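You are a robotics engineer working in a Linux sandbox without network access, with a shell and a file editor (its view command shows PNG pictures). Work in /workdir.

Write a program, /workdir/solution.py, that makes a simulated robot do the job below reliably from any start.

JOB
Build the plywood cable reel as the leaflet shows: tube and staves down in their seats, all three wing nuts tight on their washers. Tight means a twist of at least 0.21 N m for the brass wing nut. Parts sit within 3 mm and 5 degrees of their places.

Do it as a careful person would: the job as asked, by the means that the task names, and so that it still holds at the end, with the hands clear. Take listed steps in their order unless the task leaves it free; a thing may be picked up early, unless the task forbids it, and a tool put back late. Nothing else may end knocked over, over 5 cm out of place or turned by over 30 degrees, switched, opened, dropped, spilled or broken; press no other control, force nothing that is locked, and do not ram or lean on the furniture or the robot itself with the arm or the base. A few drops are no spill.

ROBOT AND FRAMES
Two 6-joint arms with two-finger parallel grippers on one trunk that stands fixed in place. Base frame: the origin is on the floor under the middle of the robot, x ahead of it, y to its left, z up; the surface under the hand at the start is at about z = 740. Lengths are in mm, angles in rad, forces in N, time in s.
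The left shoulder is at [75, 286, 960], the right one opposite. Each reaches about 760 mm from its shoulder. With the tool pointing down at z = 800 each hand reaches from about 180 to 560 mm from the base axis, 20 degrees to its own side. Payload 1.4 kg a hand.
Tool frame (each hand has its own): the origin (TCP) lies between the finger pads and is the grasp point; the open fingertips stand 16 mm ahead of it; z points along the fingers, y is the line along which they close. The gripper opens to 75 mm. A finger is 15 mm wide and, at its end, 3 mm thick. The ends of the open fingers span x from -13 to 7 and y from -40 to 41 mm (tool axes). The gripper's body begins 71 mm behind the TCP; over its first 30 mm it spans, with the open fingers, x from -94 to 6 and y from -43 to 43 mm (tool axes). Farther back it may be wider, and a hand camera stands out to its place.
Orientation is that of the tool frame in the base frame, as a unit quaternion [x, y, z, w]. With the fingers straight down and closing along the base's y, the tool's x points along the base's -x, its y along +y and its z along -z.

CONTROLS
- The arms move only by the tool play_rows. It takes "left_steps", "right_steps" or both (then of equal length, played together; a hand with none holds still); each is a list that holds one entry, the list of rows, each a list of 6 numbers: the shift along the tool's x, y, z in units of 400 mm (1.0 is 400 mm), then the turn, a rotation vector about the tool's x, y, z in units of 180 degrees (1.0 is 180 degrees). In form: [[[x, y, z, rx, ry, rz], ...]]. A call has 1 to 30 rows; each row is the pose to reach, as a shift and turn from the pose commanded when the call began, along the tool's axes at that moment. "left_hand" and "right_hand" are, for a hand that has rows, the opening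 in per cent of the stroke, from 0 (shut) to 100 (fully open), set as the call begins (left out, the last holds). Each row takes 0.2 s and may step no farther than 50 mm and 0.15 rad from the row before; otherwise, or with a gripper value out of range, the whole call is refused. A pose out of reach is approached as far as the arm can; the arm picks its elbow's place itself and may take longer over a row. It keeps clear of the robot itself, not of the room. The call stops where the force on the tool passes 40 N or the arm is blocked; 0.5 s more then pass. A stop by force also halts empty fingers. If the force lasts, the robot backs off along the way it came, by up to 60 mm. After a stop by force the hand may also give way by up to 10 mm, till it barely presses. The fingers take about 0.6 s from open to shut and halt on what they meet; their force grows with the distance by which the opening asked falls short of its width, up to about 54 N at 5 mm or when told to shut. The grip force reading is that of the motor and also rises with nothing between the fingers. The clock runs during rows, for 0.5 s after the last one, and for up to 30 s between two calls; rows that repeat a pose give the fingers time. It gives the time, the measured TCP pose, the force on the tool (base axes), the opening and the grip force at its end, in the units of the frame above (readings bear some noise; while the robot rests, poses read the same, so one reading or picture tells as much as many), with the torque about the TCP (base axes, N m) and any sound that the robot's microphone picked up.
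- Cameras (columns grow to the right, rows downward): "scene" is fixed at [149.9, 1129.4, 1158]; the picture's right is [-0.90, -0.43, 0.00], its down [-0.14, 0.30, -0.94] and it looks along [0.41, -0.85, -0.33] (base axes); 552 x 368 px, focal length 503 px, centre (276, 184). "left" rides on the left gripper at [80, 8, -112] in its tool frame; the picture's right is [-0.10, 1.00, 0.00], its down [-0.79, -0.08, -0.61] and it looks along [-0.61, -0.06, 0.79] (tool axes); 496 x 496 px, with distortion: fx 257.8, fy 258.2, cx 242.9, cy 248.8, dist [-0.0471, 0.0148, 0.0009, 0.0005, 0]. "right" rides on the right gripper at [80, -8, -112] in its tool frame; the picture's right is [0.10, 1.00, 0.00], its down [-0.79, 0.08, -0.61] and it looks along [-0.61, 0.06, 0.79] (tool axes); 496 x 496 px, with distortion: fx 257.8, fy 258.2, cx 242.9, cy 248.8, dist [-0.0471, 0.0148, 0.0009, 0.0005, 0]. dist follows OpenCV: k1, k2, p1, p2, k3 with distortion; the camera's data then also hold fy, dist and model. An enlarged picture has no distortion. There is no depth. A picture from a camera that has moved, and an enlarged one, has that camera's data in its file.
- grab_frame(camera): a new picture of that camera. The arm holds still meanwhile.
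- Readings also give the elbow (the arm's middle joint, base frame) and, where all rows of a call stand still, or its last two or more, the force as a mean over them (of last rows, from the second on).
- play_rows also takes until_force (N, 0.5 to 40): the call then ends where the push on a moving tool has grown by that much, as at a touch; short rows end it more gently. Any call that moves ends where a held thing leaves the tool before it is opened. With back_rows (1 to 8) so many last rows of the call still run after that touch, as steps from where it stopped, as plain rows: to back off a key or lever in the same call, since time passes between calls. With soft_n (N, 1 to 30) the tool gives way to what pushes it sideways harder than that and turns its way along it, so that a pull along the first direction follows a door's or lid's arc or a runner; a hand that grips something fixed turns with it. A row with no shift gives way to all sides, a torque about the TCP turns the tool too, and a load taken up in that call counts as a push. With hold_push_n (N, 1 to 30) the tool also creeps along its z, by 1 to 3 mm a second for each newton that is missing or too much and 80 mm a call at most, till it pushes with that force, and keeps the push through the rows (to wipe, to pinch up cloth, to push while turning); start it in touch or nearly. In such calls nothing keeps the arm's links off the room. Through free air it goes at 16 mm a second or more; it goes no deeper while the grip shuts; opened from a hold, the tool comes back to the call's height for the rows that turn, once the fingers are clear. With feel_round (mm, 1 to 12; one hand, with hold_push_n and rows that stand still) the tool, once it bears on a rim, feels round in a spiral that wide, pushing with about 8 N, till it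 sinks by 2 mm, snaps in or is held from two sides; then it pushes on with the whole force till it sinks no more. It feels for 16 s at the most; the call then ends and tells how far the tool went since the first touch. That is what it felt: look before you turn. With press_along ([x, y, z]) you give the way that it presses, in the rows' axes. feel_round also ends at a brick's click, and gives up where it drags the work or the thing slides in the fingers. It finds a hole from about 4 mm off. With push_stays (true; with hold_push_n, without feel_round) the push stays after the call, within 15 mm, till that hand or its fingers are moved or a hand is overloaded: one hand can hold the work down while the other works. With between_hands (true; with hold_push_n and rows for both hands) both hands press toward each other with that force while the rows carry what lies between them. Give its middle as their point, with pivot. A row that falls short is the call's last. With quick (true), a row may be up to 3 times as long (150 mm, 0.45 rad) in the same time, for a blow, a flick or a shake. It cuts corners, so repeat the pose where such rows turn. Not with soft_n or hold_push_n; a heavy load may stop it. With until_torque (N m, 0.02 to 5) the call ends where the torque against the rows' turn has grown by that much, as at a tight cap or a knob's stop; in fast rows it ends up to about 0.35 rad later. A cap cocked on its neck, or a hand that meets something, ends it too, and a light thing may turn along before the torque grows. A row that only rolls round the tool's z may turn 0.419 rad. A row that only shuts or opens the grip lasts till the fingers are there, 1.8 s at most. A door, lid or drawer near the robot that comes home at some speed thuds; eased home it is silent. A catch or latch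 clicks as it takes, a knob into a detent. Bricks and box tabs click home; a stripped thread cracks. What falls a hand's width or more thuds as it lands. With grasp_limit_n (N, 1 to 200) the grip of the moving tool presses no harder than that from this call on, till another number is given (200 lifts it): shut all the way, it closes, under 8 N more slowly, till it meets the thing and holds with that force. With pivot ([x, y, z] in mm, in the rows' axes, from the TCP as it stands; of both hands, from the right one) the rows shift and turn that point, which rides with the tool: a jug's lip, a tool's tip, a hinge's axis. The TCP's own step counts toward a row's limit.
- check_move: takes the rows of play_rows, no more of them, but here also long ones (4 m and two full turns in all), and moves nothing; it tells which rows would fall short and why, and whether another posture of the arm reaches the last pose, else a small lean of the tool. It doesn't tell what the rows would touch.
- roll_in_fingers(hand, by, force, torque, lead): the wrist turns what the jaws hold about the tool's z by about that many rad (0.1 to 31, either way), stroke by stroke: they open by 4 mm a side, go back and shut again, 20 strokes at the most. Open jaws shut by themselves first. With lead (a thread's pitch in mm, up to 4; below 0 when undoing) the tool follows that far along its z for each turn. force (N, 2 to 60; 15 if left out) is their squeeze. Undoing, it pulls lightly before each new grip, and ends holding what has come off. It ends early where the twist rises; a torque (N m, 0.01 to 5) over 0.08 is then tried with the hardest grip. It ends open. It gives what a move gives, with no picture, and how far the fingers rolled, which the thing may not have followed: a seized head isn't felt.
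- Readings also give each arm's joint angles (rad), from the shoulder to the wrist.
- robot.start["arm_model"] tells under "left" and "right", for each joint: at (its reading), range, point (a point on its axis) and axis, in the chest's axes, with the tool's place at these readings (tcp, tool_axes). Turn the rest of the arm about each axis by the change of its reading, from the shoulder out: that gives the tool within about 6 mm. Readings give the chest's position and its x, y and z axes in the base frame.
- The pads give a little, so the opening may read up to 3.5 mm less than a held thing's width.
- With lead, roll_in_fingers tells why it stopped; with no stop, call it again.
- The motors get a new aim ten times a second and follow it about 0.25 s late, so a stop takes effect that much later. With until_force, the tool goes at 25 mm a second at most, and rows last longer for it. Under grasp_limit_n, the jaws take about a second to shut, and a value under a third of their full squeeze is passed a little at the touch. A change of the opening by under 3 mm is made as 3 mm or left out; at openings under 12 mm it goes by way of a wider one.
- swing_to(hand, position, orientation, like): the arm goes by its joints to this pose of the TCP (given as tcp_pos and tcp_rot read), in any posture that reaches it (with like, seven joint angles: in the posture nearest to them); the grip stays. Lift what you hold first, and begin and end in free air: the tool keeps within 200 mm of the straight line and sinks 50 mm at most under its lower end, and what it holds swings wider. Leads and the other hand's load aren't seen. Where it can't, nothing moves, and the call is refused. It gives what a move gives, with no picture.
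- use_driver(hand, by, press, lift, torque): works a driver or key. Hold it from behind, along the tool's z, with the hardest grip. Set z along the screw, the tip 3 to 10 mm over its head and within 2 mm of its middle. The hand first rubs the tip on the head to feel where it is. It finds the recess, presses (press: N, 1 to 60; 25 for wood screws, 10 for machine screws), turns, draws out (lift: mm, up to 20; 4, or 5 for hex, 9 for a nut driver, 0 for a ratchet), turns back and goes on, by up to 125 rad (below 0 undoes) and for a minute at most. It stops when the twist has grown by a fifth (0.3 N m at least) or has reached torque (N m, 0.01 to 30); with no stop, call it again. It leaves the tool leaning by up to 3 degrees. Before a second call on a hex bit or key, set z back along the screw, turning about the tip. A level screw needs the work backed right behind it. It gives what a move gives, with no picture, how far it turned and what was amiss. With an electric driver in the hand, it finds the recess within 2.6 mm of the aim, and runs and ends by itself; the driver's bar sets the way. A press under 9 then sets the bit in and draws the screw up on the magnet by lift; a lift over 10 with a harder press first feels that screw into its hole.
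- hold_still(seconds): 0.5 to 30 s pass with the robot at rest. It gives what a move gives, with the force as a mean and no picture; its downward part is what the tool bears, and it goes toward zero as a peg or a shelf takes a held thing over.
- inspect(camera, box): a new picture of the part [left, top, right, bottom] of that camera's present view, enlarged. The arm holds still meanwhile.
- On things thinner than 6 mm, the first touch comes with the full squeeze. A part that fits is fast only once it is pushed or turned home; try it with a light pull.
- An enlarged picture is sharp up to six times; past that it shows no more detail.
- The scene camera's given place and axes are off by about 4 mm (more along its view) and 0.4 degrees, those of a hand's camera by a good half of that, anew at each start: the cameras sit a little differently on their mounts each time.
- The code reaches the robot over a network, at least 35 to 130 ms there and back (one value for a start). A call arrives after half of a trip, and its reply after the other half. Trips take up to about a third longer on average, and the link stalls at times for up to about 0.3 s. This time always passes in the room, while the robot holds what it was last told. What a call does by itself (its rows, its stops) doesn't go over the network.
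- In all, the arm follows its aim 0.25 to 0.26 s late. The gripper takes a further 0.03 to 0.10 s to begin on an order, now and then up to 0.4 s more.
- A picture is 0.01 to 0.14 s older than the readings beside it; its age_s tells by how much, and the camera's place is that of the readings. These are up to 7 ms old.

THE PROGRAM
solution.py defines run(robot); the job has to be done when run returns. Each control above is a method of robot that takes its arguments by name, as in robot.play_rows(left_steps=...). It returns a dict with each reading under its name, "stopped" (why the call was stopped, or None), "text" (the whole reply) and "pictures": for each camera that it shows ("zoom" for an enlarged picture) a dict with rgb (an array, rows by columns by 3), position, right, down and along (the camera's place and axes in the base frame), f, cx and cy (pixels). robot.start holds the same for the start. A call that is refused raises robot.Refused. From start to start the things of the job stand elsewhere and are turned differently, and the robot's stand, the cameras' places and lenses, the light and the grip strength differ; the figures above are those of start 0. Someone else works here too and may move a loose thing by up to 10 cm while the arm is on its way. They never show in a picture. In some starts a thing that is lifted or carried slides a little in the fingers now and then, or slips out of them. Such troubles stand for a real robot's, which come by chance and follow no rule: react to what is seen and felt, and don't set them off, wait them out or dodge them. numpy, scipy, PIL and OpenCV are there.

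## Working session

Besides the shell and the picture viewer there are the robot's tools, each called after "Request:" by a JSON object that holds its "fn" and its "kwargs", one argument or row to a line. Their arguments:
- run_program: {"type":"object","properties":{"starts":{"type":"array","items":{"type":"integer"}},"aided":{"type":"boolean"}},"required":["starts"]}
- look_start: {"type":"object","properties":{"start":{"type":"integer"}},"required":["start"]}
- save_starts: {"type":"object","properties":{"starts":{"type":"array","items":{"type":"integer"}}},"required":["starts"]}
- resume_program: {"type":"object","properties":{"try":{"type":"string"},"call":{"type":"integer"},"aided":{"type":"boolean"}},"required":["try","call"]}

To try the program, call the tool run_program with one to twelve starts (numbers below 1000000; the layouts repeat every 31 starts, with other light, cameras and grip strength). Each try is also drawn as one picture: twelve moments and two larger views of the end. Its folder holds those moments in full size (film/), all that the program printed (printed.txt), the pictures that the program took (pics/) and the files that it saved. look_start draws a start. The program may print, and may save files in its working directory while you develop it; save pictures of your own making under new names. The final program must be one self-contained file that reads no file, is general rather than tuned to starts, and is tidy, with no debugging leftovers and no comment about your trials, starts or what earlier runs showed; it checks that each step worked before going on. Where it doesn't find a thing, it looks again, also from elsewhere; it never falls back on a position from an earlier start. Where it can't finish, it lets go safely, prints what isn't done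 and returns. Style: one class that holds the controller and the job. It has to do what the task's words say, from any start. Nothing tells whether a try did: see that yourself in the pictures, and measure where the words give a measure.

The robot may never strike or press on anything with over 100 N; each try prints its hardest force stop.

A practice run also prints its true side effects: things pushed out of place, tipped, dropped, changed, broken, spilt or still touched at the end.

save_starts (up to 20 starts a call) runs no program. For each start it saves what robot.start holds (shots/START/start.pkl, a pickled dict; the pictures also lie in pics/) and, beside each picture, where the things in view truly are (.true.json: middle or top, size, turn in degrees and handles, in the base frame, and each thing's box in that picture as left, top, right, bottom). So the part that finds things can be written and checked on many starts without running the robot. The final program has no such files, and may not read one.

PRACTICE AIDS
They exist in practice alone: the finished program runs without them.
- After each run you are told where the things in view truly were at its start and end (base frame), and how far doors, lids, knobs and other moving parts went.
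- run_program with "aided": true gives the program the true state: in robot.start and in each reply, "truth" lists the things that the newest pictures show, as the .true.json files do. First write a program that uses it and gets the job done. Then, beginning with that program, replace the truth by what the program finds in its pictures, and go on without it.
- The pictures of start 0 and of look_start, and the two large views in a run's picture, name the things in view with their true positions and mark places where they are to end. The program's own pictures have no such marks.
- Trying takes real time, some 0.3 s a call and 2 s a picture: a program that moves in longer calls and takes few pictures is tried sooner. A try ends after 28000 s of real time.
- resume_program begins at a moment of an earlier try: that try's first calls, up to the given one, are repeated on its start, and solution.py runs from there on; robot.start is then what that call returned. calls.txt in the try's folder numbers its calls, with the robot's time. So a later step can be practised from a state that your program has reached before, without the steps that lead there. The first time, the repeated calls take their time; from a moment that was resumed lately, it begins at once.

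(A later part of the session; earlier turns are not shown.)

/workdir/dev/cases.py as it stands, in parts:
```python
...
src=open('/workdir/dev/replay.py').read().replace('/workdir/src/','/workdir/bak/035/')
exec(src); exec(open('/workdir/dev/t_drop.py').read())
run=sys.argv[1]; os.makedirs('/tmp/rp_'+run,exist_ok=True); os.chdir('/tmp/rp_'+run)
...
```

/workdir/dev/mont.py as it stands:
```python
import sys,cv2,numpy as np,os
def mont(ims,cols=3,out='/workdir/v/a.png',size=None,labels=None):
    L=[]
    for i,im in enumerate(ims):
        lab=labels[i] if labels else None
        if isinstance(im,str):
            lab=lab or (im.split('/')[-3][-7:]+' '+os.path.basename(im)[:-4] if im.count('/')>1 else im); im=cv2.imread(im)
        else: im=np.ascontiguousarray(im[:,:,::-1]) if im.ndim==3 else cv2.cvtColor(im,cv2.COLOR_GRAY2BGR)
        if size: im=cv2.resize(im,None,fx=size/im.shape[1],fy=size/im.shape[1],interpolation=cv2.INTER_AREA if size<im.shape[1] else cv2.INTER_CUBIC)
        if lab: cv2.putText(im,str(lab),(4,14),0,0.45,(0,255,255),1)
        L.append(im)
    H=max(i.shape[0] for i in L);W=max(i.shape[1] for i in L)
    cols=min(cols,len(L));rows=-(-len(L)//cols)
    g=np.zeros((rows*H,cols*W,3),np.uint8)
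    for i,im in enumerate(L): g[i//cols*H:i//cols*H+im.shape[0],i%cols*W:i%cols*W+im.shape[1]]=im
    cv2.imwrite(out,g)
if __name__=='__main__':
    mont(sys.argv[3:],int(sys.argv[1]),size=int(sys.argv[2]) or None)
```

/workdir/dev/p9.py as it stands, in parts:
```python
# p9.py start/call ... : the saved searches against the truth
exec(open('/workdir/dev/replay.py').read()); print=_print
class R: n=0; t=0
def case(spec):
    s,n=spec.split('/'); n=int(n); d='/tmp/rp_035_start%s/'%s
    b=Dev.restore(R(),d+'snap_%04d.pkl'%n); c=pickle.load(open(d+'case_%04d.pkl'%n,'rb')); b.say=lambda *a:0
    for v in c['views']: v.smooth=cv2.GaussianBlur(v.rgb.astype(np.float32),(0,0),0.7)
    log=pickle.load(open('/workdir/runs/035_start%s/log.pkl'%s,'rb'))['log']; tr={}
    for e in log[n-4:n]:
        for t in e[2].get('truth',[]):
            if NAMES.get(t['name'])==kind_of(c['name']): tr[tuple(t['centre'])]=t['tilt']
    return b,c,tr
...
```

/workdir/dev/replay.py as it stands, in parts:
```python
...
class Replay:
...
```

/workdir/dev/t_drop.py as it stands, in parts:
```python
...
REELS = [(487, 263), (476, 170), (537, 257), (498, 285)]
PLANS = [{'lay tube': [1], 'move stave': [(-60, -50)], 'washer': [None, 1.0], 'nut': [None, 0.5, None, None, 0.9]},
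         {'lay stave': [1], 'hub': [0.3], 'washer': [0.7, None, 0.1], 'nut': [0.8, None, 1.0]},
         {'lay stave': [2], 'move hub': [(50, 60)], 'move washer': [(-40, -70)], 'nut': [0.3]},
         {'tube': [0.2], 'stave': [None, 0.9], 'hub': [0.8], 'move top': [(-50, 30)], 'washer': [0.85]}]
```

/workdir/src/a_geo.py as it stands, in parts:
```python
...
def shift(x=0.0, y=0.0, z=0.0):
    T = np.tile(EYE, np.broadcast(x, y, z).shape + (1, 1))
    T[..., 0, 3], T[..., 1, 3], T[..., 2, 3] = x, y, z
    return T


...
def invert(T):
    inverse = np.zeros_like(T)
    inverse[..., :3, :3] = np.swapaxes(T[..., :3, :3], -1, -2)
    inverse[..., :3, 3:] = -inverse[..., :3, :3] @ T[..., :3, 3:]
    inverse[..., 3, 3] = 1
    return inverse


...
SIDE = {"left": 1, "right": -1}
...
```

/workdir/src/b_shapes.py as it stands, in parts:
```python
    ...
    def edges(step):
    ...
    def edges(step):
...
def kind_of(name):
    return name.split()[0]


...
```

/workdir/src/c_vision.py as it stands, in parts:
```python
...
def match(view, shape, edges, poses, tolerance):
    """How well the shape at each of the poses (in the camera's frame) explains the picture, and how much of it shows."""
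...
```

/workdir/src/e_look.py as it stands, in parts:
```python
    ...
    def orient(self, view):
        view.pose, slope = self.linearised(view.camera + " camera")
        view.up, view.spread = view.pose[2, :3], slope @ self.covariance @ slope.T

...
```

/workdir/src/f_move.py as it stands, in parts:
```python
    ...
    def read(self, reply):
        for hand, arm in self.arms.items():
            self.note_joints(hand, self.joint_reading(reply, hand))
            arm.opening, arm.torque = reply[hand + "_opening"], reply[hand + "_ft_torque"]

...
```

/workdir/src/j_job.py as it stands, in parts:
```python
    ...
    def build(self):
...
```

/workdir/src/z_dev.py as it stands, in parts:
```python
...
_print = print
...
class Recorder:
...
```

```bash
cd /workdir; cat src/g_plan.py
```

```text
    # ------------------------------------------------------------ planning

    def arm_balls(self, hand, q, opening, as_read=False):
        """Balls (x, y, z, radius) that cover the arm for each of many joint readings: truly, or as the robot has it."""
        base = self.arms[hand].base if as_read else self.nodes[hand + " base"].pose
        frames = [base @ frame for frame in arm_frames(q if as_read else self.true_joints(hand, q))]
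        gripper = gripper_balls(hand, round(opening))
        places = [carry(frames[6], gripper[:, :3])] + [spot(frames[i], np.array(at))[:, None] for i, at, _ in ARM_BALLS]
        radii = np.r_[gripper[:, 3], [radius for _, _, radius in ARM_BALLS]]
        return np.dstack([np.concatenate(places, 1), np.tile(radii, (len(q), 1))])

    def gaps(self, hand, q, opening, ignore=(), held=None, both_arms=False):
        """The least gap between the arm and each obstacle (rows), for each of many joint readings (columns)."""
        tools = self.nodes[hand + " base"].pose @ arm_frames(self.true_joints(hand, q))[6]
        balls = self.arm_balls(hand, q, opening)
        places, radii = balls[..., :3], balls[..., 3]
        radii = radii + 0.04 * np.clip(norm(places - spot(tools, FINGERTIP * UP)[:, None]) - 15, 0, 300)
        outer = np.r_[np.ones(balls.shape[1] - len(ARM_BALLS)), [link > 2 for link, _, _ in ARM_BALLS]] > 0
        guarded = self.arm_balls(hand, q, opening, as_read=True)[:, outer]
        gaps = [(norm(np.maximum(guarded[..., [0, 2]] - GUARD_CORNER, 0)) - guarded[..., 3]).min(1),
                (places[..., 0] - radii - PLATFORM_FRONT)[:, outer].min(1),
                (norm(np.maximum(np.abs(places[..., :2]) - TRUNK_CORNER, 0)) - radii).min(1)]
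        if held is not None:
            outline = self.things[held].shape.outline
            points = carry(tools @ self.nodes[held].pose, outline[::len(outline) // 150 + 1])
            places, radii = np.concatenate([places, points], 1), np.c_[radii, np.zeros(points.shape[:2])]
            gaps.append(points[..., 0].min(1) - PLATFORM_FRONT)
        cells, heights = map_cells(places), places[..., 2] - TABLE
        rest = np.maximum(self.off_rest[cells], heights - REST_HEIGHT * ("top" not in ignore))
        fields = [heights, rest, self.off_back[cells] + 10]
        names = [name for name in self.others(held) if not {name, self.nodes[name].parent} & {hand, *ignore}]
        bounds = np.array([np.r_[self.centre(name), self.things[name].shape.radius] for name in names]).reshape(-1, 4)
        if both_arms:
            other, arm = OTHER[hand], self.arms[OTHER[hand]]
            balls = self.arm_balls(other, arm.q[None], arm.opening)[0]
            bounds = np.vstack([bounds, balls[-len(ARM_BALLS) - 1:] + [0, 0, 0, 10],
                                np.r_[spot(self.pose(other), np.array([-30, 0, -45])), 92]])
        rough = cdist(bounds[:, :3], places.reshape(-1, 3)).reshape(-1, *radii.shape) - radii
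        nearest = rough.min(2) - bounds[:, 3:]
        for i, name in enumerate(names):
            if nearest[i].min() < 45:
                near, field = rough[i] < bounds[i, 3] + 45, np.full(radii.shape, 45.0)
                field[near] = self.things[name].shape.distance(carry(invert(self.pose(name)), places[near])) - radii[near]
                nearest[i] = field.min(1)
        return np.vstack([gaps, [(field - radii).min(1) for field in fields], nearest])

    def route(self, hand, goal, opening):
        """Rows of joint readings that lead through free air to the goal."""
        arm = self.arms[hand]
        ends = np.array([arm.q, goal])

        def room(q):
            return self.gaps(hand, q, opening, held=arm.held, both_arms=True).min(0)

        def length(a, b):
            return norm((a - b) * JOINT_LEVERS)

        least = np.minimum(0.6 * room(ends), room(ends) - 1.5)

        def lack(q):
            return np.minimum(gap, (least + 0.12 * length(q[:, None], ends)).min(1)) - room(q)

        lifts = np.array([[0, -1, 0, 1, 0, 0], [0, -1, 1, 0, 0, 0], [0, -1, 0.5, 0.5, 0, 0], [0, -0.5, -0.5, 1, 0, 0]])
        detours = (np.array([0.1, 0.22, 0.4, 0.7])[:, None, None] * lifts).reshape(-1, 6)
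        rises = arm_joints(shift(z=[40, 80, 130, 180])[:, None] @ arm_frames(ends)[6]).reshape(-1, 6)
        vias = usual = np.vstack([rises, *(np.linspace(*ends, 4)[:, None] + detours)])
        for gap in TRANSIT_GAP * np.array([1, 0.85, 0.7, 0.5, 0.3]):
            vias = np.clip(vias[np.isfinite(vias).all(1)], LOWEST + 0.06, HIGHEST - 0.06)
            nodes = np.vstack([ends, vias[lack(vias) <= 0]])
            costs, checked = length(nodes[:, None], nodes) + 30, set()
            while True:
                distances, before = dijkstra(costs, indices=0, return_predecessors=True)
                if np.isinf(distances[1]) or len(checked) > 300:
                    break
                chain = [1]
                while chain[0]:
                    chain.insert(0, before[chain[0]])
                legs = [leg for leg in zip(chain, chain[1:]) if leg not in checked]
                if not legs:
                    return self.paced(nodes[chain])
                for a, b in legs:
                    checked.add((a, b))
                    steps = np.linspace(nodes[a], nodes[b], int(length(nodes[a], nodes[b]) / 14) + 4)[1:-1]
                    lacks = lack(steps)
                    if lacks.max() > 0:
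                        worst, scaled = steps[lacks.argmax()] * JOINT_LEVERS, nodes * JOINT_LEVERS
                        costs[segment_distance(worst, scaled[:, None], scaled) < 4 + 1.5 * lacks.max()] = np.inf
                        costs[:, [node for node in (a, b) if node > 1]] += 15
                        break
            jolts = twist(self.rng.normal(size=(50, 2, 6)) * [45, 45, 45, 0.15, 0.15, 0.15] * self.rng.random((50, 2, 1)) * 2)
            vias = np.vstack([usual, usual + self.rng.normal(size=usual.shape) * [0.3, 0.2, 0.2, 0.3, 0.3, 0.3],
                              *arm_joints(shift(z=40) @ arm_frames(ends)[6] @ jolts)])
        raise Trouble(f"no free way for the {hand} arm")

    def lying(self, name):
        """The pose by which a loose thing is grasped; a nut or a tipped washer counts as lying squarely on what bears it."""
        pose, shape = self.pose(name), self.things[name].shape
        if kind_of(name) != "nut" and (kind_of(name) != "washer" or pose[2, 2] > 0.975):
            return pose
        return standing(shape, pose, nearest_rest(shape, pose), self.floor_under(name, self.centre(name)))

    def approach(self, name, pose, grasp):
        """Poses of the tool on the way to a grasp of the thing at a pose."""
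        tool = pose @ grasp
        back = pose[..., :3, 2] if self.things[name].kind == "top" else unit(UP - tool[..., :3, 2])
        return [shift(*(back * distance).T) @ tool for distance in (HOVER, 0.4 * HOVER, 0)]

    def entry(self, name, seat):
        """The poses through which a part goes into its seat."""
        steps = SEATINGS[self.things[name].kind].entry
        return [seat @ shift(out, 0, up) for out, up in steps]

    def path_cost(self, hand, tools, opening, ignore=()):
        """What it costs to pass through each of many series of tool poses: near obstacles or near the joints' ends."""
        q = self.solve(hand, tools)
        slack = joint_slack(q).min(1)
        costs, fine = np.full(len(tools), np.inf), slack > 0.035
        if fine.any():
            gaps = self.gaps(hand, q[fine].reshape(-1, 6), opening, ignore).reshape(-1, fine.sum(), tools.shape[1]).min(2)
            crowding = 3 * (np.clip(1 - gaps / 10, 0, 2) ** 2).sum(0)
            costs[fine] = np.where(gaps.min(0) > -1.2, crowding + strain(q[fine]).max(1), np.inf)
        return costs

    def room_at(self, places, name):
        """How far level places are from the table's edges, the rest, the way kept for the reel and other things."""
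        cells = map_cells(places)
        rooms = [self.inland[cells], self.off_rest[cells]]
        for other in self.others(name):
            if self.nodes[other].parent is None:
                outline = carry(self.pose(other), self.things[other].shape.outline)[:, :2]
                planes = ConvexHull(outline).equations
                rooms.append((places[..., :2] @ planes[:, :2].T + planes[:, 2]).max(-1))
        if self.kept is not None:
            rooms.append(segment_distance(places[..., :2], *self.kept) - SWEEP)
        return np.min(rooms, 0)

    def spots(self, name):
        """Where a thing may be set down: the poses as released, the poses it then comes to, and their costs."""
        thing = self.things[name]
        shape, yaws = thing.shape, turn("z", HEADINGS[::2] + self.rng.uniform(0, PI / 6))
        rests = shape.rests[:1]
        if nearest_rest(shape, self.pose(name)) is not rests[0]:
            rests = rests + [nearest_rest(shape, self.pose(name))]
        attitudes = np.vstack([yaws @ rest for rest in rests])
        places = np.c_[self.rng.uniform((250, -480), (580, 520), (900, 2)), np.full(900, TABLE)]
        room = self.room_at(places, name) - max(norm(carry(rest, shape.outline)[:, :2]).max() for rest in rests)
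        if shape.radius < 30:
            station = self.centre("reel")[:2] if self.kept is None else self.kept[1]
            room = np.minimum(room, norm(places[:, :2] - station) - 200)
        fees = 3 * np.clip(1 - room / 70, 0, 1) + norm(places - self.centre(name)) / 300
        chosen = []
        for i in np.argsort(fees):
            if room[i] > 14 and len(chosen) < 45 and all(norm(places[i] - places[j]) > 45 for j in chosen):
                chosen.append(i)
        gets = (shift(*places[chosen].T)[:, None] @ attitudes).reshape(-1, 4, 4)
        puts, fees = shift(z={"washer": RIB, "nut": 4}.get(thing.kind, 0)) @ gets, np.repeat(fees[chosen], len(attitudes))
        if thing.kind == "nut" and self.things["top"].seat is not None:
            places = polar(100.0, (THIRDS[:, None] + [0.6, 1.05, 1.5]).ravel())
            upright = self.pose("top") @ (shift(*places.T)[:, None] @ turn("z", HEADINGS)).reshape(-1, 4, 4)
            for tilt in (0.0, 0.2, 0.32, 0.45):
                tilted = upright @ shift(7) @ turn("y", tilt) @ shift(-7)
                puts, gets = np.vstack([puts, tilted]), np.vstack([gets, upright])
                fees = np.r_[fees, np.full(len(upright), 8 * tilt)]
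        return puts, gets, fees

    def plan(self, name, seats):
        """The first move of the cheapest chain of picks and puts that brings a thing to one of the seats.

        Without seats, any free spot will do. Gives the hand, the grasp, the pose to bring it to, and whether that ends it.
        """
        thing, holder = self.things[name], self.nodes[name].parent
        grasps, hands = list(thing.shape.grasps), list(SIDE)
        if holder in SIDE:
            pose = shift(*thing.grasp.floor * 2 * thing.grasp.up) @ invert(self.nodes[name].pose)
            grasps.append(SimpleNamespace(**{**vars(thing.grasp), "pose": pose}))
        puts, gets, fees = self.spots(name)
        staging = 0 if seats is None else len(puts)
        if seats is None:
            reach = np.min([norm((puts - self.nodes[hand + " base"].pose)[:, :2, 3]) for hand in SIDE], 0)
            fees = fees + np.maximum(reach - 440, 0) / 20
        else:
            puts, fees = np.vstack([puts, seats]), np.r_[fees, np.zeros(len(seats))]
        gets = np.vstack([self.lying(name)[None], gets[:staging]])
        poses, ups, floors, finals, costs = (np.array([getattr(grasp, key) for grasp in grasps])
                                             for key in ("pose", "up", "floor", "final", "cost"))
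        rough = np.array([grasp.width is None for grasp in grasps])
        get_costs, put_costs = (np.array([self.reach_cost(hand, nodes[:, None] @ poses) for hand in hands])
                                for nodes in (gets, puts))
        if thing.kind == "nut" and seats is not None:
            put_costs[:, staging:] += [self.reach_cost(hand, self.stroke(seats)[-1][:, None] @ poses) for hand in hands]
        get_costs[:, floors & (gets[:, 2, :3] @ ups.T < 0.97)] = np.inf
        put_costs[:, rough & (puts[:, 2, :3] @ ups.T < 0.99)] = np.inf
        if seats is not None:
            put_costs[:, staging:, ~finals] = np.inf
        balks = np.array([8.0 * thing.balks.count(hand) for hand in hands])[:, None, None] * (np.arange(len(puts)) >= staging)[:, None]
        np.add.at(costs, thing.failed, 4.0)
        get_checked, put_checked = np.zeros(get_costs.shape, bool), np.zeros(put_costs.shape, bool)
        if holder in SIDE:
            get_costs[:, 0], get_costs[..., -1], get_checked[:, 0] = np.inf, np.inf, True
            get_costs[hands.index(holder), 0, -1] = 0

        openings = np.array([grasp.opening for grasp in grasps])

        def check(table, checked, totals, places, first_seat):
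            """Puts the full cost in the place of the quick guess, for the moves that lie on the cheapest chains."""
            totals = np.where(checked, np.inf, totals).ravel()
            picks = np.argpartition(totals, 50)[:50]
            h, node, g = np.unravel_index(picks[np.isfinite(totals[picks])], table.shape)
            sorts = np.c_[h, openings[g], node >= first_seat, rough[g]]
            for side, *sort in np.unique(sorts, axis=0):
                batch = (sorts == [side, *sort]).all(1)
                table[h[batch], node[batch], g[batch]] = self.move_cost(
                    hands[int(side)], name, places[node[batch]], poses[g[batch]], *sort)
            checked[h, node, g] = True

        for _ in range(250):
            values = fees + np.where(np.arange(len(puts)) < staging, np.inf, 0.0)
            reached = np.r_[0, np.full(staging, np.inf)]
            for _ in range(4):
                onward = put_costs + balks + values[:, None]
                totals = get_costs + costs + onward.min(1)[:, None]
                values[:staging] = fees[:staging] + totals[:, 1:].min((0, 2)) + REGRASP_COST
                holding = ((reached[:, None] + get_costs).min(1) + costs)[:, None]
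                reached[1:] = fees[:staging] + (holding + put_costs[:, :staging]).min((0, 2)) + REGRASP_COST
            if np.isinf(totals[:, 0].min()):
                break
            chain, node = [], 0
            while not chain or chain[-1][3] < staging and len(chain) < 5:
                h, g = np.unravel_index(totals[:, node].argmin(), totals[:, node].shape)
                chain.append((h, g, node, onward[h, :, g].argmin()))
                node = chain[-1][3] + 1
            if all(get_checked[h, node, g] and put_checked[h, target, g] for h, g, node, target in chain):
                h, g, _, target = chain[0]
                self.chain = [(hands[h], g, round(totals[h, node, g], 1), puts[target][:3, 3].round()) for h, g, node, target in chain]
                return SimpleNamespace(hand=hands[h], grasp=grasps[g], index=g, place=puts[target], last=target >= staging,
                                       result=gets[target + 1] if target < staging else puts[target], cost=totals[h, 0, g])
            check(get_costs, get_checked, reached[:, None] + totals, gets, np.inf)
            check(put_costs, put_checked, holding + onward, puts, np.inf if seats is None else staging)
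        return None

    def next_move(self, name, seats):
        """Plans a thing's next move. Both ends of a tube or stave are alike, so one that lies may be taken by either."""
        thing, node = self.things[name], self.nodes[name]
        moves = [(self.plan(name, seats), node.pose)]
        if thing.kind in ("tube", "stave") and node.parent is None and abs(node.pose[2, 2]) < 0.7:
            node.pose = node.pose @ shift(z=thing.shape.high[2]) @ turn("x", PI)
            moves.append((self.plan(name, seats), node.pose))
        move, pose = min(moves, key=lambda pair: pair[0].cost if pair[0] else np.inf)
        if len(moves) > 1:
            self.anchor(name, None, pose, self.room_spread(name, pose, 2, 1.5, 0.03, 0.03))
        if move is None:
            thing.lost = node.parent not in SIDE
            raise Trouble(f"no way to move the {name}")
        return move

    def reach_cost(self, hand, tools):
        """A quick guess of what it costs to hold the tool at each of many poses."""
        true = arm_joints(invert(self.nodes[hand + " base"].pose) @ tools)
        q = true - self.arms[hand].errors[0]
        return np.where(joint_slack(q) > 0.02, strain(q), np.inf)

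    def move_cost(self, hand, name, pose, grasps, opening, seated=False, rough=False):
        """What it costs to come to a thing at a pose, or to its seat, with each of some grasps and to leave it again.

        As a last resort, the fingers of a rough grasp may come down on the board or brush other nuts.
        """
        entry = self.entry(name, pose) if seated else [pose]
        tools = np.stack([step @ grasps for step in entry[:-1]] + self.approach(name, entry[-1], grasps), 1)
        costs = self.path_cost(hand, tools, opening, [name]) + self.own_cost(name, grasps, opening)
        if rough:
            low = [name, "board", "ribs"] + [other for other in self.others(name) if kind_of(other) == "nut"]
            costs = np.minimum(costs, 30 + self.path_cost(hand, tools, opening, low))
        if seated:
            costs += (np.maximum(norm((pose - self.nodes[hand + " base"].pose)[:, :2, 3]) - 480, 0) / 40) ** 2
        if seated and self.things[name].kind in ("tube", "stave"):
            costs += 40 * np.maximum(np.arccos(-tools[:, -1, 2, 2].clip(-1, 1)) - 0.5, 0) ** 2
        if self.things[name].kind == "washer" and not rough:
            costs += self.path_cost(hand, tools[:, -1:], 22, [name])
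        if seated and self.things[name].kind == "nut":
            costs += self.path_cost(hand, np.stack([step @ grasps for step in self.stroke(pose)], 1), opening, [name])
        return costs

    def own_cost(self, name, grasps, opening):
        """Infinite where the open gripper would touch the thing that it is to grasp."""
        balls = gripper_balls("left", round(opening))
        gaps = self.things[name].shape.distance(carry(grasps, balls[:, :3])) - balls[:, 3]
        return np.where(gaps.min(1) > -1.2, 0.0, np.inf)

    def stroke(self, seat):
        """The poses of a nut during its first half turn onto the thread."""
        return [seat @ shift(z=8) @ turn("z", -angle) for angle in np.linspace(0, PI, 6)]
```

```bash
cd /workdir; ls bak; ls runs | tail -30; cat dev/replay.py; cat dev/t_drop.py; du -sh runs; df -h . | tail -1
```

```text
014
017
018
019
020
030
031
032
034
035
036
026_start29
026_start30
027_start30
028_start27
030_start1
030_start13
030_start20
030_start7
031_start11
031_start12
031_start25
031_start3
032_start43
032_start47
032_start52
032_start56
033_start0
033_start1
034_start14
034_start26
034_start27
034_start5
035_start11
035_start24
035_start3
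035_start8
036_start11
036_start24
036_start3
036_start8
import time,sys,glob,json,pickle,os
sys.path.insert(0,'/workdir/dev')
for f in sorted(glob.glob('/workdir/src/*.py')): 
    pass
_src=''.join(open(f).read() for f in sorted(glob.glob('/workdir/src/[a-z]_*.py')))
open('/tmp/all_%d.py'%os.getpid(),'w').write(_src)
exec(compile(_src,'/tmp/all_%d.py'%os.getpid(),'exec'))
from mont import mont
class Replay:
    class Refused(Exception): pass
    def __init__(self,run):
        d=pickle.load(open(run+'/log.pkl','rb')); self.start=d['start']; self.log=d['log']; self.i=0
        self.pics=[f for f in sorted(glob.glob(run+'/pics/*.png')) if not os.path.basename(f).startswith('000')]; self.k=0
    def __getattr__(self,name):
        def call(**k):
            n,a,r=self.log[self.i]; self.i+=1
            assert n==name,(n,name,self.i)
            r=dict(r); r['pictures']={c:dict(p) for c,p in r.get('pictures',{}).items()}
            for p in r['pictures'].values():
                p['rgb']=cv2.imread(self.pics[self.k])[:,:,::-1].copy(); self.k+=1
            return r
        return call
NAMES={'bottom flange with tie rods':'reel','arbor tube':'tube','drum stave':'stave','top flange':'top','hub plate':'hub','wide washer':'washer','brass wing nut':'nut','hardware board':'board'}
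def truth(start):
    out={}
    for f in glob.glob(f'/workdir/shots/{start%31}/pics/*.true.json'):
        for t in json.load(open(f))['things']: out[(t['name'],tuple(t['centre']))]=t
    return list(out.values())
def run_truth(b):
    out={}
    for r in [b.robot.start]+[e[2] for e in b.robot.log]:
        for t in r.get('truth',[]): out[(t['name'],tuple(t['centre']))]=t
    return list(out.values())
def bbox_centre(b,name):
    sh=b.things[name].shape; return spot(b.pose(name),(sh.low+sh.high)/2+[0,0,11*(name=='reel')])
def compare(b,tr):
    out=[]; off=bbox_centre(b,'reel')-[x for x in tr if NAMES.get(x['name'])=='reel'][0]['centre']
    for name,t in b.things.items():
        c=bbox_centre(b,name)-off*(name!='reel'); cand=[x for x in tr if NAMES.get(x['name'])==t.kind]
        if not cand: out.append(f'{name}: ? {c.round()}'); continue
        x=min(cand,key=lambda x:norm(x['centre']-c)); P=b.pose(name)
        yaw=np.degrees(np.arctan2(P[1,0],P[0,0])); tilt=np.degrees(np.arccos(np.clip(P[2,2],-1,1)))
        e=c-x['centre']; dy={'reel':wrap(yaw-x['yaw']+90,120),'stave':wrap(yaw-x['yaw'],360),'nut':wrap(yaw-x['yaw']-90,360),'top':wrap(yaw-x['yaw']+90,120),'hub':wrap(yaw-x['yaw']+90,120)}.get(t.kind,0)
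        if norm(e)>3.5 or abs(dy)>4 or abs(tilt-x['tilt'])>3: out.append(f"{name}:{e.round().astype(int).tolist()} dy{dy:.0f} t{tilt:.0f}/{x['tilt']}")
    return out
def overlay(b,v,k=1):
    im=cv2.resize(v.rgb,None,fx=k,fy=k,interpolation=cv2.INTER_CUBIC)
    for name,t in b.things.items():
        Z=invert(v.pose)@b.pose(name); e=b.visible_edges(v,name,t.shape,Z)
        for u in project(v,carry(Z,e[:,0])): cv2.circle(im,tuple(int(x*4) for x in ((u+.5)*k-.5)),3,(0,255,0),-1,cv2.LINE_AA,2)
    return im
class Dropper(Dev):
    def move(self, hand, goal, opening=None):
        arm = self.arms[hand]; name = arm.held
        if name and self.todo.get(kind_of(name)) and self.carrying:
            share = self.todo[kind_of(name)].pop(0)
            if share is not None:
                rows = self.route(hand, goal, arm.opening)
                self.play({hand: rows[:int(share * len(rows)) + 1]})
                self.say('DROP', name, self.centre(name).round())
                grasp = self.things[name].grasp
                self.set_jaws(hand, grasp.opening); self.set_jaws(hand, grasp.shut)
                raise Trouble('test drop')
        super().move(hand, goal, opening)

    lay = None

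    def seats(self, name):
        if self.lay is None:
            return super().seats(name)
        if getattr(self, 'lay_seats', None) is None:
            shape = self.things[name].shape; rests = shape.rests; shape.rests = [rests[self.lay]]; nr = nearest_rest
            puts = self.spots(name)[0]; shape.rests = rests
            if name == 'tube':
                puts = (puts[::2, None] @ turn('z', HEADINGS[::6])).reshape(-1, 4, 4)
            if self.lay == 2:
                puts = puts @ shift(34) @ turn('y', 0.3) @ shift(-34)
            self.lay_seats = puts[norm(puts[:, :2, 3] - self.centre('reel')[:2]) > 250]
        return self.lay_seats

    def entry(self, name, seat):
        return super().entry(name, seat) if self.lay is None else [shift(z=h) @ seat for h in (50, 20, 0)]

    def mount(self, move, name):
        if self.lay is None:
            return super().mount(move, name)
        self.put(move, name); self.things[name].lost = True; self.say('LAID', name); self.lay = None; self.todo = self.keep

    def bring(self, name, to_seat=True):
        k = self.todo.get('lay ' + kind_of(name))
        if k and to_seat:
            self.lay = k.pop(0); self.keep = self.todo; self.todo = {}
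        k = self.todo.get('move ' + kind_of(name))
        if k and to_seat and self.nodes[name].parent is None and not self.things[name].lost:
            self.nodes[name].pose = shift(*k.pop(0)) @ self.nodes[name].pose; self.say('SHIFTED', name)
        super().bring(name, to_seat)

    def park(self, hand):
        self.carrying = False
        super().park(hand)
        self.carrying = True

    def tighten(self, hand, name):
        if self.quick:
            self.release(hand, WING_CLEARANCE); self.arms[hand].way_out = [shift(z=h) @ self.pose(hand) for h in (25, 50)]; self.withdraw(hand)
            self.things[name].checked = True
        else:
            super().tighten(hand, name)

    def note_find(self, name, best):
        super().note_find(name, best)
        if self.robot.n > 25: self.say('find', name, round(best.quality, 2), *([spot(best.pose, self.shapes[kind_of(name)].centre).round(), round(np.degrees(np.arccos(best.pose[2, 2])))] if best.quality else []))


def run(robot):
    b = Dropper(Recorder(robot)); b.carrying = False; b.quick = True
    key = round(robot.start['left_tcp_pos'][0] * 10) % 4
    reel = [t for t in robot.start['truth'] if 'bottom' in t['name']][0]['centre']
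    b.todo = PLANS[int(np.argmin([np.hypot(reel[0] - x, reel[1] - y) for x, y in REELS]))]
    try:
        b.build()
    except Exception:
        traceback.print_exc(limit=-4)
    finally:
        b.dump()


REELS = [(487, 263), (476, 170), (537, 257), (498, 285)]
PLANS = [{'lay tube': [1], 'move stave': [(-60, -50)], 'washer': [None, 1.0], 'nut': [None, 0.5, None, None, 0.9]},
         {'lay stave': [1], 'hub': [0.3], 'washer': [0.7, None, 0.1], 'nut': [0.8, None, 1.0]},
         {'lay stave': [2], 'move hub': [(50, 60)], 'move washer': [(-40, -70)], 'nut': [0.3]},
         {'tube': [0.2], 'stave': [None, 0.9], 'hub': [0.8], 'move top': [(-50, 30)], 'washer': [0.85]}]
3.0G	runs
/dev/vda        252G  4.8G   77G   6% /
```

```bash
cd /workdir; cat > dev/sl.py <<'EOF'
# sl.py run : replays with frozen code and prints the slide scan for each hand picture of a held thing
import sys
run=sys.argv[1]; ver=run[:3]
src=open('/workdir/dev/replay.py').read().replace('/workdir/src/','/workdir/bak/%s/'%ver)
exec(src); exec(open('/workdir/dev/t_drop.py').read())
os.makedirs('/tmp/rp_'+run,exist_ok=True); os.chdir('/tmp/rp_'+run)
rp=Replay('/workdir/runs/'+run)
class Stop(BaseException): pass
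class C(Dropper if ver>='035' else Dev):
    def dump(self): pass
    def snapshot(self,*a): pass
    def observe(self,view,name,slack=None):
        if view.camera==self.nodes[name].parent and kind_of(name) in('tube','stave'):
            self.orient(view)
            shape,pose,drops=self.things[name].shape,self.pose(name),np.arange(-3,27.0)
            ends=shape.edges[np.abs(shape.edges[:,1]@pose[2,:3])<0.5]
            s,sh=match(view,shape,ends,invert(view.pose)@shift(z=-drops)@pose,1.0)
            k=s.argmax(); m=s[k]-s[np.abs(drops)<3].max()
            self.res.append((self.robot.n,name,drops[k],round(float(s[k]),2),round(float(m),2),round(float(sh[k]),2)))
        if self.nodes['top'].parent in SIDE: raise Stop
        return super().observe(view,name,slack)
b=C(Recorder(rp)); b.carrying=False; b.quick=True; b.res=[]
reel=[t for t in rp.start['truth'] if 'bottom' in t['name']][0]['centre']
b.todo=PLANS[int(np.argmin([np.hypot(reel[0]-x,reel[1]-y) for x,y in REELS]))]
try: b.build()
except (Stop,IndexError,AssertionError) as e: _print('end',repr(e),b.robot.n)
r=b.res
_print(run,len(r),'best score q10/50',np.percentile([x[3] for x in r],[10,50]),'share',np.percentile([x[5] for x in r],[10,50]))
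for x in r:
    if x[4]>0.02: _print('  ',*x)
EOF
(timeout 500 python3 dev/sl.py 036_start24; timeout 200 python3 dev/sl.py 034_start5) > /tmp/sl1.txt 2>&1 &
(timeout 300 python3 dev/sl.py 034_start14; timeout 250 python3 dev/sl.py 034_start26) > /tmp/sl2.txt 2>&1; wait; grep -v TEXT /tmp/sl1.txt /tmp/sl2.txt | cut -c1-160
```

```text
/tmp/sl1.txt:Traceback (most recent call last):
/tmp/sl1.txt:  File "/workdir/dev/sl.py", line 6, in <module>
/tmp/sl1.txt:    os.makedirs('/tmp/rp_'+run,exist_ok=True); os.chdir('/tmp/rp_'+run)
/tmp/sl1.txt:                ~~~~~~~~~~^~~~
/tmp/sl1.txt:TypeError: can only concatenate str (not "function") to str
/tmp/sl1.txt:Traceback (most recent call last):
/tmp/sl1.txt:  File "/workdir/dev/sl.py", line 6, in <module>
/tmp/sl1.txt:    os.makedirs('/tmp/rp_'+run,exist_ok=True); os.chdir('/tmp/rp_'+run)
/tmp/sl1.txt:                ~~~~~~~~~~^~~~
/tmp/sl1.txt:TypeError: can only concatenate str (not "function") to str
/tmp/sl2.txt:Traceback (most recent call last):
/tmp/sl2.txt:  File "/workdir/dev/sl.py", line 6, in <module>
/tmp/sl2.txt:    os.makedirs('/tmp/rp_'+run,exist_ok=True); os.chdir('/tmp/rp_'+run)
/tmp/sl2.txt:                ~~~~~~~~~~^~~~
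/tmp/sl2.txt:TypeError: can only concatenate str (not "function") to str
/tmp/sl2.txt:Traceback (most recent call last):
/tmp/sl2.txt:  File "/workdir/dev/sl.py", line 6, in <module>
/tmp/sl2.txt:    os.makedirs('/tmp/rp_'+run,exist_ok=True); os.chdir('/tmp/rp_'+run)
/tmp/sl2.txt:                ~~~~~~~~~~^~~~
/tmp/sl2.txt:TypeError: can only concatenate str (not "function") to str
```

```bash
cd /workdir; sed -i 's/^run=sys.argv\[1\]; ver=run\[:3\]/RUN=sys.argv[1]; ver=RUN[:3]/; s/+run,exist_ok=True); os.chdir(.\/tmp\/rp_.+run)/+RUN,exist_ok=True); os.chdir("\/tmp\/rp_"+RUN)/; s/runs\/.+run)/runs\/'"'"'+RUN)/; s/_print(run,/_print(RUN,/' dev/sl.py; sed -n 1,8p dev/sl.py
(timeout 300 python3 dev/sl.py 036_start24; timeout 200 python3 dev/sl.py 034_start5) > /tmp/sl1.txt 2>&1 &
(timeout 300 python3 dev/sl.py 034_start14; timeout 250 python3 dev/sl.py 034_start26) > /tmp/sl2.txt 2>&1; wait; grep -v TEXT /tmp/sl1.txt /tmp/sl2.txt | cut -c1-160
```

```text
# sl.py run : replays with frozen code and prints the slide scan for each hand picture of a held thing
import sys
RUN=sys.argv[1]; ver=RUN[:3]
src=open('/workdir/dev/replay.py').read().replace('/workdir/src/','/workdir/bak/%s/'%ver)
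exec(src); exec(open('/workdir/dev/t_drop.py').read())
os.makedirs('/tmp/rp_'+RUN,exist_ok=True); os.chdir("/tmp/rp_"+RUN)
rp=Replay('/workdir/runs/'+RUN)
class Stop(BaseException): pass
/tmp/sl1.txt:Traceback (most recent call last):
/tmp/sl1.txt:  File "/workdir/dev/sl.py", line 25, in <module>
/tmp/sl1.txt:    try: b.build()
/tmp/sl1.txt:         ~~~~~~~^^
/tmp/sl1.txt:  File "/tmp/all_7471.py", line 2453, in build
/tmp/sl1.txt:    self.survey()
/tmp/sl1.txt:    ~~~~~~~~~~~^^
/tmp/sl1.txt:  File "/tmp/all_7471.py", line 2557, in survey
/tmp/sl1.txt:    super().survey(); self.snapshot(); self.say('survey', ' '.join('%s:%.2f' % f for f in self.finds if f[1] < 0.7))
/tmp/sl1.txt:    ~~~~~~~~~~~~~~^^
/tmp/sl1.txt:  File "/tmp/all_7471.py", line 2312, in survey
/tmp/sl1.txt:    if not self.find(views, name, self.stances(name, False)):
/tmp/sl1.txt:           ~~~~~~~~~^^^^^^^^^^^^^^^^^^^^^^^^^^^^^^^^^^^^^^^^
/tmp/sl1.txt:  File "/tmp/all_7471.py", line 1237, in find
/tmp/sl1.txt:    self.observe(view, name)
/tmp/sl1.txt:    ~~~~~~~~~~~~^^^^^^^^^^^^
/tmp/sl1.txt:  File "/workdir/dev/sl.py", line 20, in observe
/tmp/sl1.txt:    if self.nodes['top'].parent in SIDE: raise Stop
/tmp/sl1.txt:       ~~~~~~~~~~^^^^^^^
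/tmp/sl1.txt:KeyError: 'top'
/tmp/sl1.txt:Traceback (most recent call last):
/tmp/sl1.txt:  File "/workdir/dev/sl.py", line 25, in <module>
/tmp/sl1.txt:    try: b.build()
/tmp/sl1.txt:         ~~~~~~~^^
/tmp/sl1.txt:  File "/tmp/all_7476.py", line 2400, in build
/tmp/sl1.txt:    self.survey()
/tmp/sl1.txt:    ~~~~~~~~~~~^^
/tmp/sl1.txt:  File "/tmp/all_7476.py", line 2504, in survey
/tmp/sl1.txt:    super().survey(); self.snapshot(); self.say('survey', ' '.join('%s:%.2f' % f for f in self.finds if f[1] < 0.7))
/tmp/sl1.txt:    ~~~~~~~~~~~~~~^^
/tmp/sl1.txt:  File "/tmp/all_7476.py", line 2259, in survey
/tmp/sl1.txt:    if not self.find(views, name, self.stances(name, False)):
/tmp/sl1.txt:           ~~~~~~~~~^^^^^^^^^^^^^^^^^^^^^^^^^^^^^^^^^^^^^^^^
/tmp/sl1.txt:  File "/tmp/all_7476.py", line 1213, in find
/tmp/sl1.txt:    self.observe(view, name)
/tmp/sl1.txt:    ~~~~~~~~~~~~^^^^^^^^^^^^
/tmp/sl1.txt:  File "/workdir/dev/sl.py", line 20, in observe
/tmp/sl1.txt:    if self.nodes['top'].parent in SIDE: raise Stop
/tmp/sl1.txt:       ~~~~~~~~~~^^^^^^^
/tmp/sl1.txt:KeyError: 'top'
/tmp/sl2.txt:Traceback (most recent call last):
/tmp/sl2.txt:  File "/workdir/dev/sl.py", line 25, in <module>
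/tmp/sl2.txt:    try: b.build()
/tmp/sl2.txt:         ~~~~~~~^^
/tmp/sl2.txt:  File "/tmp/all_7470.py", line 2400, in build
/tmp/sl2.txt:    self.survey()
/tmp/sl2.txt:    ~~~~~~~~~~~^^
/tmp/sl2.txt:  File "/tmp/all_7470.py", line 2504, in survey
/tmp/sl2.txt:    super().survey(); self.snapshot(); self.say('survey', ' '.join('%s:%.2f' % f for f in self.finds if f[1] < 0.7))
/tmp/sl2.txt:    ~~~~~~~~~~~~~~^^
/tmp/sl2.txt:  File "/tmp/all_7470.py", line 2259, in survey
/tmp/sl2.txt:    if not self.find(views, name, self.stances(name, False)):
/tmp/sl2.txt:           ~~~~~~~~~^^^^^^^^^^^^^^^^^^^^^^^^^^^^^^^^^^^^^^^^
/tmp/sl2.txt:  File "/tmp/all_7470.py", line 1213, in find
/tmp/sl2.txt:    self.observe(view, name)
/tmp/sl2.txt:    ~~~~~~~~~~~~^^^^^^^^^^^^
/tmp/sl2.txt:  File "/workdir/dev/sl.py", line 20, in observe
/tmp/sl2.txt:    if self.nodes['top'].parent in SIDE: raise Stop
/tmp/sl2.txt:       ~~~~~~~~~~^^^^^^^
/tmp/sl2.txt:KeyError: 'top'
/tmp/sl2.txt:Traceback (most recent call last):
/tmp/sl2.txt:  File "/workdir/dev/sl.py", line 25, in <module>
/tmp/sl2.txt:    try: b.build()
/tmp/sl2.txt:         ~~~~~~~^^
/tmp/sl2.txt:  File "/tmp/all_7478.py", line 2400, in build
/tmp/sl2.txt:    self.survey()
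/tmp/sl2.txt:    ~~~~~~~~~~~^^
/tmp/sl2.txt:  File "/tmp/all_7478.py", line 2504, in survey
/tmp/sl2.txt:    super().survey(); self.snapshot(); self.say('survey', ' '.join('%s:%.2f' % f for f in self.finds if f[1] < 0.7))
/tmp/sl2.txt:    ~~~~~~~~~~~~~~^^
/tmp/sl2.txt:  File "/tmp/all_7478.py", line 2259, in survey
/tmp/sl2.txt:    if not self.find(views, name, self.stances(name, False)):
/tmp/sl2.txt:           ~~~~~~~~~^^^^^^^^^^^^^^^^^^^^^^^^^^^^^^^^^^^^^^^^
/tmp/sl2.txt:  File "/tmp/all_7478.py", line 1213, in find
/tmp/sl2.txt:    self.observe(view, name)
/tmp/sl2.txt:    ~~~~~~~~~~~~^^^^^^^^^^^^
/tmp/sl2.txt:  File "/workdir/dev/sl.py", line 20, in observe
/tmp/sl2.txt:    if self.nodes['top'].parent in SIDE: raise Stop
/tmp/sl2.txt:       ~~~~~~~~~~^^^^^^^
/tmp/sl2.txt:KeyError: 'top'
```

```bash
cd /workdir; sed -i "s/if self.nodes\['top'\].parent in SIDE/if 'top' in self.nodes and self.nodes['top'].parent in SIDE/" dev/sl.py
(timeout 300 python3 dev/sl.py 036_start24; timeout 200 python3 dev/sl.py 034_start5) > /tmp/sl1.txt 2>&1 &
(timeout 300 python3 dev/sl.py 034_start14; timeout 250 python3 dev/sl.py 034_start26) > /tmp/sl2.txt 2>&1; wait; grep -hv TEXT /tmp/sl1.txt /tmp/sl2.txt | cut -c1-160 | tail -40
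```

```text
the tube doesn't go in
the stave 1 is not down in its seat
end Stop() 428
036_start24 69 best score q10/50 [0.   0.49] share [0.   0.32]
   41 tube 13.0 0.59 0.55 0.34
   43 tube 12.0 0.64 0.48 0.32
   44 tube 13.0 0.29 0.22 0.32
   115 tube -3.0 0.09 0.09 0.12
   168 tube 13.0 0.3 0.09 0.33
   204 stave 2 -3.0 0.22 0.06 0.57
   251 stave 2 -3.0 0.34 0.05 0.54
   363 stave 1 -3.0 0.38 0.03 0.53
   368 stave 1 19.0 0.1 0.03 0.31
   382 stave 1 10.0 0.13 0.03 0.31
   403 stave 1 -3.0 0.46 0.1 0.67
end Stop() 175
034_start5 25 best score q10/50 [0.1  0.54] share [0.25 0.38]
   65 stave 0 -3.0 0.32 0.06 0.52
   139 stave 2 -3.0 0.52 0.05 0.38
the reel was not where it had been
end Stop() 214
034_start14 28 best score q10/50 [0.24 0.55] share [0.32 0.47]
end Stop() 184
034_start26 30 best score q10/50 [0.24 0.6 ] share [0.32 0.55]
   68 stave 2 -3.0 0.24 0.06 0.72
   117 stave 0 5.0 0.44 0.08 0.48
   140 stave 1 -3.0 0.38 0.09 0.54
   159 stave 1 10.0 0.09 0.03 0.32
   164 stave 1 14.0 0.07 0.03 0.32
```

```bash
cd /workdir; grep -n "reel was not" runs/034_start14/steps.txt; for r in 034_start5 034_start14 034_start26 034_start27; do tail -1 runs/$r/calls.txt | cut -c1-80; done; grep -n "def standing" -A12 src/b_shapes.py; grep -n "def nearest_rest" -A6 src/b_shapes.py; grep -n "def nut_shape" -A42 src/b_shapes.py; grep -n "find\|!!" runs/036_start8/steps.txt | sed -n 1,200p | tail -60 | cut -c1-110
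```

```text
16:!! the reel was not where it had been
726 1112.6 s play_rows
750 1138.6 s play_rows
688 1061.4 s play_rows
711 1079.5 s play_rows
255:def standing(shape, pose, rest, floor):
256-    """The pose nearest to the given one in which the shape lies in this rest on a level floor."""
257-    R = pose[:3, :3] @ rest[:3, :3].T
258-    yaw = np.arctan2(R[1, 0] - R[0, 1], R[0, 0] + R[1, 1])
259-    return shift(*spot(pose, shape.centre)[:2], floor) @ turn("z", yaw) @ rest
260-
261-
262-def kind_of(name):
263-    return name.split()[0]
264-
265-
266-# ---------------------------------------------------------------- the gripper
267-
251:def nearest_rest(shape, pose):
252-    return max(shape.rests, key=lambda rest: rest[2, :3] @ pose[2, :3])
253-
254-
255-def standing(shape, pose, rest, floor):
256-    """The pose nearest to the given one in which the shape lies in this rest on a level floor."""
257-    R = pose[:3, :3] @ rest[:3, :3].T
221:def nut_shape():
222-    """The origin is the middle of the bearing face; the wings reach along y."""
223-    wing = [(6.8, 1.7), (13, 4.9), (16.5, 13.9), (14, 18), (9, 17), (4.9, 8.2)]
224-    solids = [block([*polar(7, HEADINGS), *polar(5.9, HEADINGS, 8)]), ring(0, 3.3, 0, 8, cut="through")]
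225-    solids += [block([(x, side * y, z) for y, z in wing for x in (-1.5, 1.5)]) for side in (-1, 1)]
226-    shape = make_shape(solids, 1.3, [], BRASS, 2 * PI, 0.012, (113, 0, 161))
227-    shape.grasps = [pinch(polar(-1.7, heading), heading, NUT_LEAN, 13.5, 18, floor=True) for heading in (PI / 2, -PI / 2)]
228-    for rest in shape.rests:
229-        shape.grasps += [pinch(spot(rest, 14 * UP) * LEVEL, heading, lean, 33, 14, 1.0, floor=True, rest=rest, final=False)
230-                         for heading in (0, PI) for lean in (0, 0.12) if rest is not shape.rests[1]]
231-        shape.grasps += [pinch(spot(rest, (8 + 6 * across) * UP) * LEVEL, heading, lean, None, 50, 10 + 5 * across,
232-                               floor=True, rest=rest, final=False)
233-                         for heading, across in zip(HEADINGS, np.cos(HEADINGS) ** 2) for lean in (0.3, 0.55, 0.8)]
234-    return shape
235-
236-
237-def board_shape():
238-    return make_shape([box((-65, 65), (-65, 65), (0, BOARD))], 6.0, [])
239-
240-
241-def ribs_shape():
242-    """The three ribs on the board that bear the washers, with a margin."""
243-    solids = [box((16, 54), (y - 6, y + 6), (0, BOARD + RIB - 0.5)) for y in (-44, 0, 44)]
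244-    return make_shape(solids, 6.0, [])
245-
246-
247-def looks_round(shape, pose):
248-    return shape.period < PI and pose[2, 2] > 0.7
249-
250-
251-def nearest_rest(shape, pose):
252-    return max(shape.rests, key=lambda rest: rest[2, :3] @ pose[2, :3])
253-
254-
255-def standing(shape, pose, rest, floor):
256-    """The pose nearest to the given one in which the shape lies in this rest on a level floor."""
257-    R = pose[:3, :3] @ rest[:3, :3].T
258-    yaw = np.arctan2(R[1, 0] - R[0, 1], R[0, 0] + R[1, 1])
259-    return shift(*spot(pose, shape.centre)[:2], floor) @ turn("z", yaw) @ rest
260-
261-
262-def kind_of(name):
263-    return name.split()[0]
157:[790 1159s] find nut 0 0.09 [348. 305. 890.] 114
158:[793 1167s] find nut 0 0.27 [406.  86. 890.] 2
159:[813 1188s] find nut 0 0.42 [406.  84. 889.] 1
160:!! the nut 0 is nowhere to be seen
163:!! the nut 0 could not be brought to its place
173:!! the nut 1 doesn't go in
181:!! the nut 1 doesn't go in
183:!!    TEXT 1010 heard: thud
184:[1015 1402s] find nut 1 0.66 [400. -26. 756.] 112
193:!!    TEXT 1074 heard: thud
194:!! the jaws missed the nut 1
197:!! the nut 1 is not where it was
199:[1082 1515s] find nut 1 0.62 [478.  -5. 748.] 96
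200:[1085 1524s] find nut 1 0.81 [477.  -5. 748.] 91
203:[1107 1572s] find nut 1 0.75 [311. 508. 748.] 111
215:!! the nut 1 doesn't go in
223:!! the nut 1 doesn't go in
225:[1384 1854s] find nut 1 0.56 [397. 214. 893.] 1
226:[1387 1864s] find nut 1 0.49 [396. 214. 895.] 1
227:[1407 1887s] find nut 1 0.6 [397. 213. 894.] 1
228:!! no way to move the nut 1
230:[1412 1904s] find nut 1 0.31 [500. 250. 891.] 2
231:[1415 1912s] find nut 1 0.33 [518. 267. 886.] 3
232:[1435 1933s] find nut 1 0.38 [398. 212. 890.] 1
233:!! the nut 1 is nowhere to be seen
236:!! the nut 1 could not be brought to its place
238:!! the nut 2 is not where it was
240:[1442 1954s] find nut 2 0.0
241:[1445 1960s] find nut 2 0.0
242:[1465 1979s] find nut 2 0.75 [395. 211. 893.] 2
243:!! no way to move the nut 2
245:[1470 1999s] find nut 2 0.32 [499. 250. 891.] 3
246:[1473 2007s] find nut 2 0.29 [508. 254. 889.] 112
247:[1493 2028s] find nut 2 0.46 [398. 212. 890.] 4
248:!! the nut 2 is nowhere to be seen
250:[1498 2044s] find nut 2 0.3 [396. 213. 888.] 113
251:[1501 2053s] find nut 2 0.48 [518. 269. 888.] 2
252:[1521 2074s] find nut 2 0.69 [397. 213. 894.] 1
253:!! no way to move the nut 2
256:!! the nut 2 could not be brought to its place
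257:[1526 2092s] find nut 0 0.31 [400. 215. 894.] 1
258:[1529 2101s] find nut 0 0.36 [521. 273. 885.] 2
259:[1549 2122s] find nut 0 0.75 [397. 213. 892.] 1
263:!! the jaws missed the nut 0
265:!! no way to move the nut 0
267:[1575 2172s] find nut 0 0.28 [499. 250. 891.] 1
268:[1578 2180s] find nut 0 0.32 [503. 251. 890.] 1
269:[1598 2202s] find nut 0 0.64 [396. 213. 893.] 2
272:!! the jaws missed the nut 0
274:!! no way to move the nut 0
276:[1615 2240s] find nut 0 0.25 [501. 250. 894.] 114
277:[1618 2248s] find nut 0 0.38 [518. 269. 887.] 2
278:[1638 2270s] find nut 0 0.42 [400. 215. 892.] 1
279:!! the nut 0 is nowhere to be seen
281:[1643 2286s] find nut 0 0.33 [395. 215. 890.] 159
282:[1646 2295s] find nut 0 0.32 [504. 249. 890.] 2
283:[1666 2317s] find nut 0 0.41 [408.  99. 889.] 1
284:!! the nut 0 is nowhere to be seen
287:!! the nut 0 could not be brought to its place
290:!! not done: nut 0, nut 1, nut 2
```

```bash
cd /workdir; sed -n 8,22p runs/034_start14/steps.txt | cut -c1-140; cat dev/tr.py | head -20; python3 dev/tr.py 034_start14 bottom 20 140 | head -30
```

```text
[69 116s] plan tube l102/0
[79 132s] plan tube l240/0
[94 149s] tube lowered 7.27
[95 150s] tube pressed -0.67
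[99 154s] tube seated True [ 0.68 -0.1  -1.12 -0.06 -0.05  0.02] -1.1
[99 154s] END tube done
[99 154s] plan stave 0 l132/3
[107 165s] plan stave 0 l154/2
!! the reel was not where it had been
[116 182s] RECOVER
[116 182s] plan stave 0 l154/10
[128 199s] stave 0 lowered 6.74
[129 200s] stave 0 pressed -1.34
[133 203s] stave 0 seated True [-1.08  0.36 -0.42  0.27  0.23  0.01] -0.3
[133 203s] END stave 0 done
# tr.py run word a b : truth of things whose name has the word, when it changes
import pickle,sys
d=pickle.load(open('/workdir/runs/%s/log.pkl'%sys.argv[1],'rb')); last=None
for i,(n,k,r) in enumerate(d['log'],d.get('n0',0)+1):
    if int(sys.argv[3])<=i<=int(sys.argv[4]):
        s=[(tuple(int(x) for x in t.get('centre',t.get('top'))),int(t.get('yaw',0)),int(t.get('tilt',0))) for t in r.get('truth') or [] if sys.argv[2] in t['name']]
        if s!=last: print(i,n[:4],*s)
        last=s
20 grab ((575, 243, 820), -91, 0)
43 play ((467, 203, 820), -111, 0)
44 play ((466, 203, 820), -111, 0)
52 play ((455, 221, 820), -111, 0)
```

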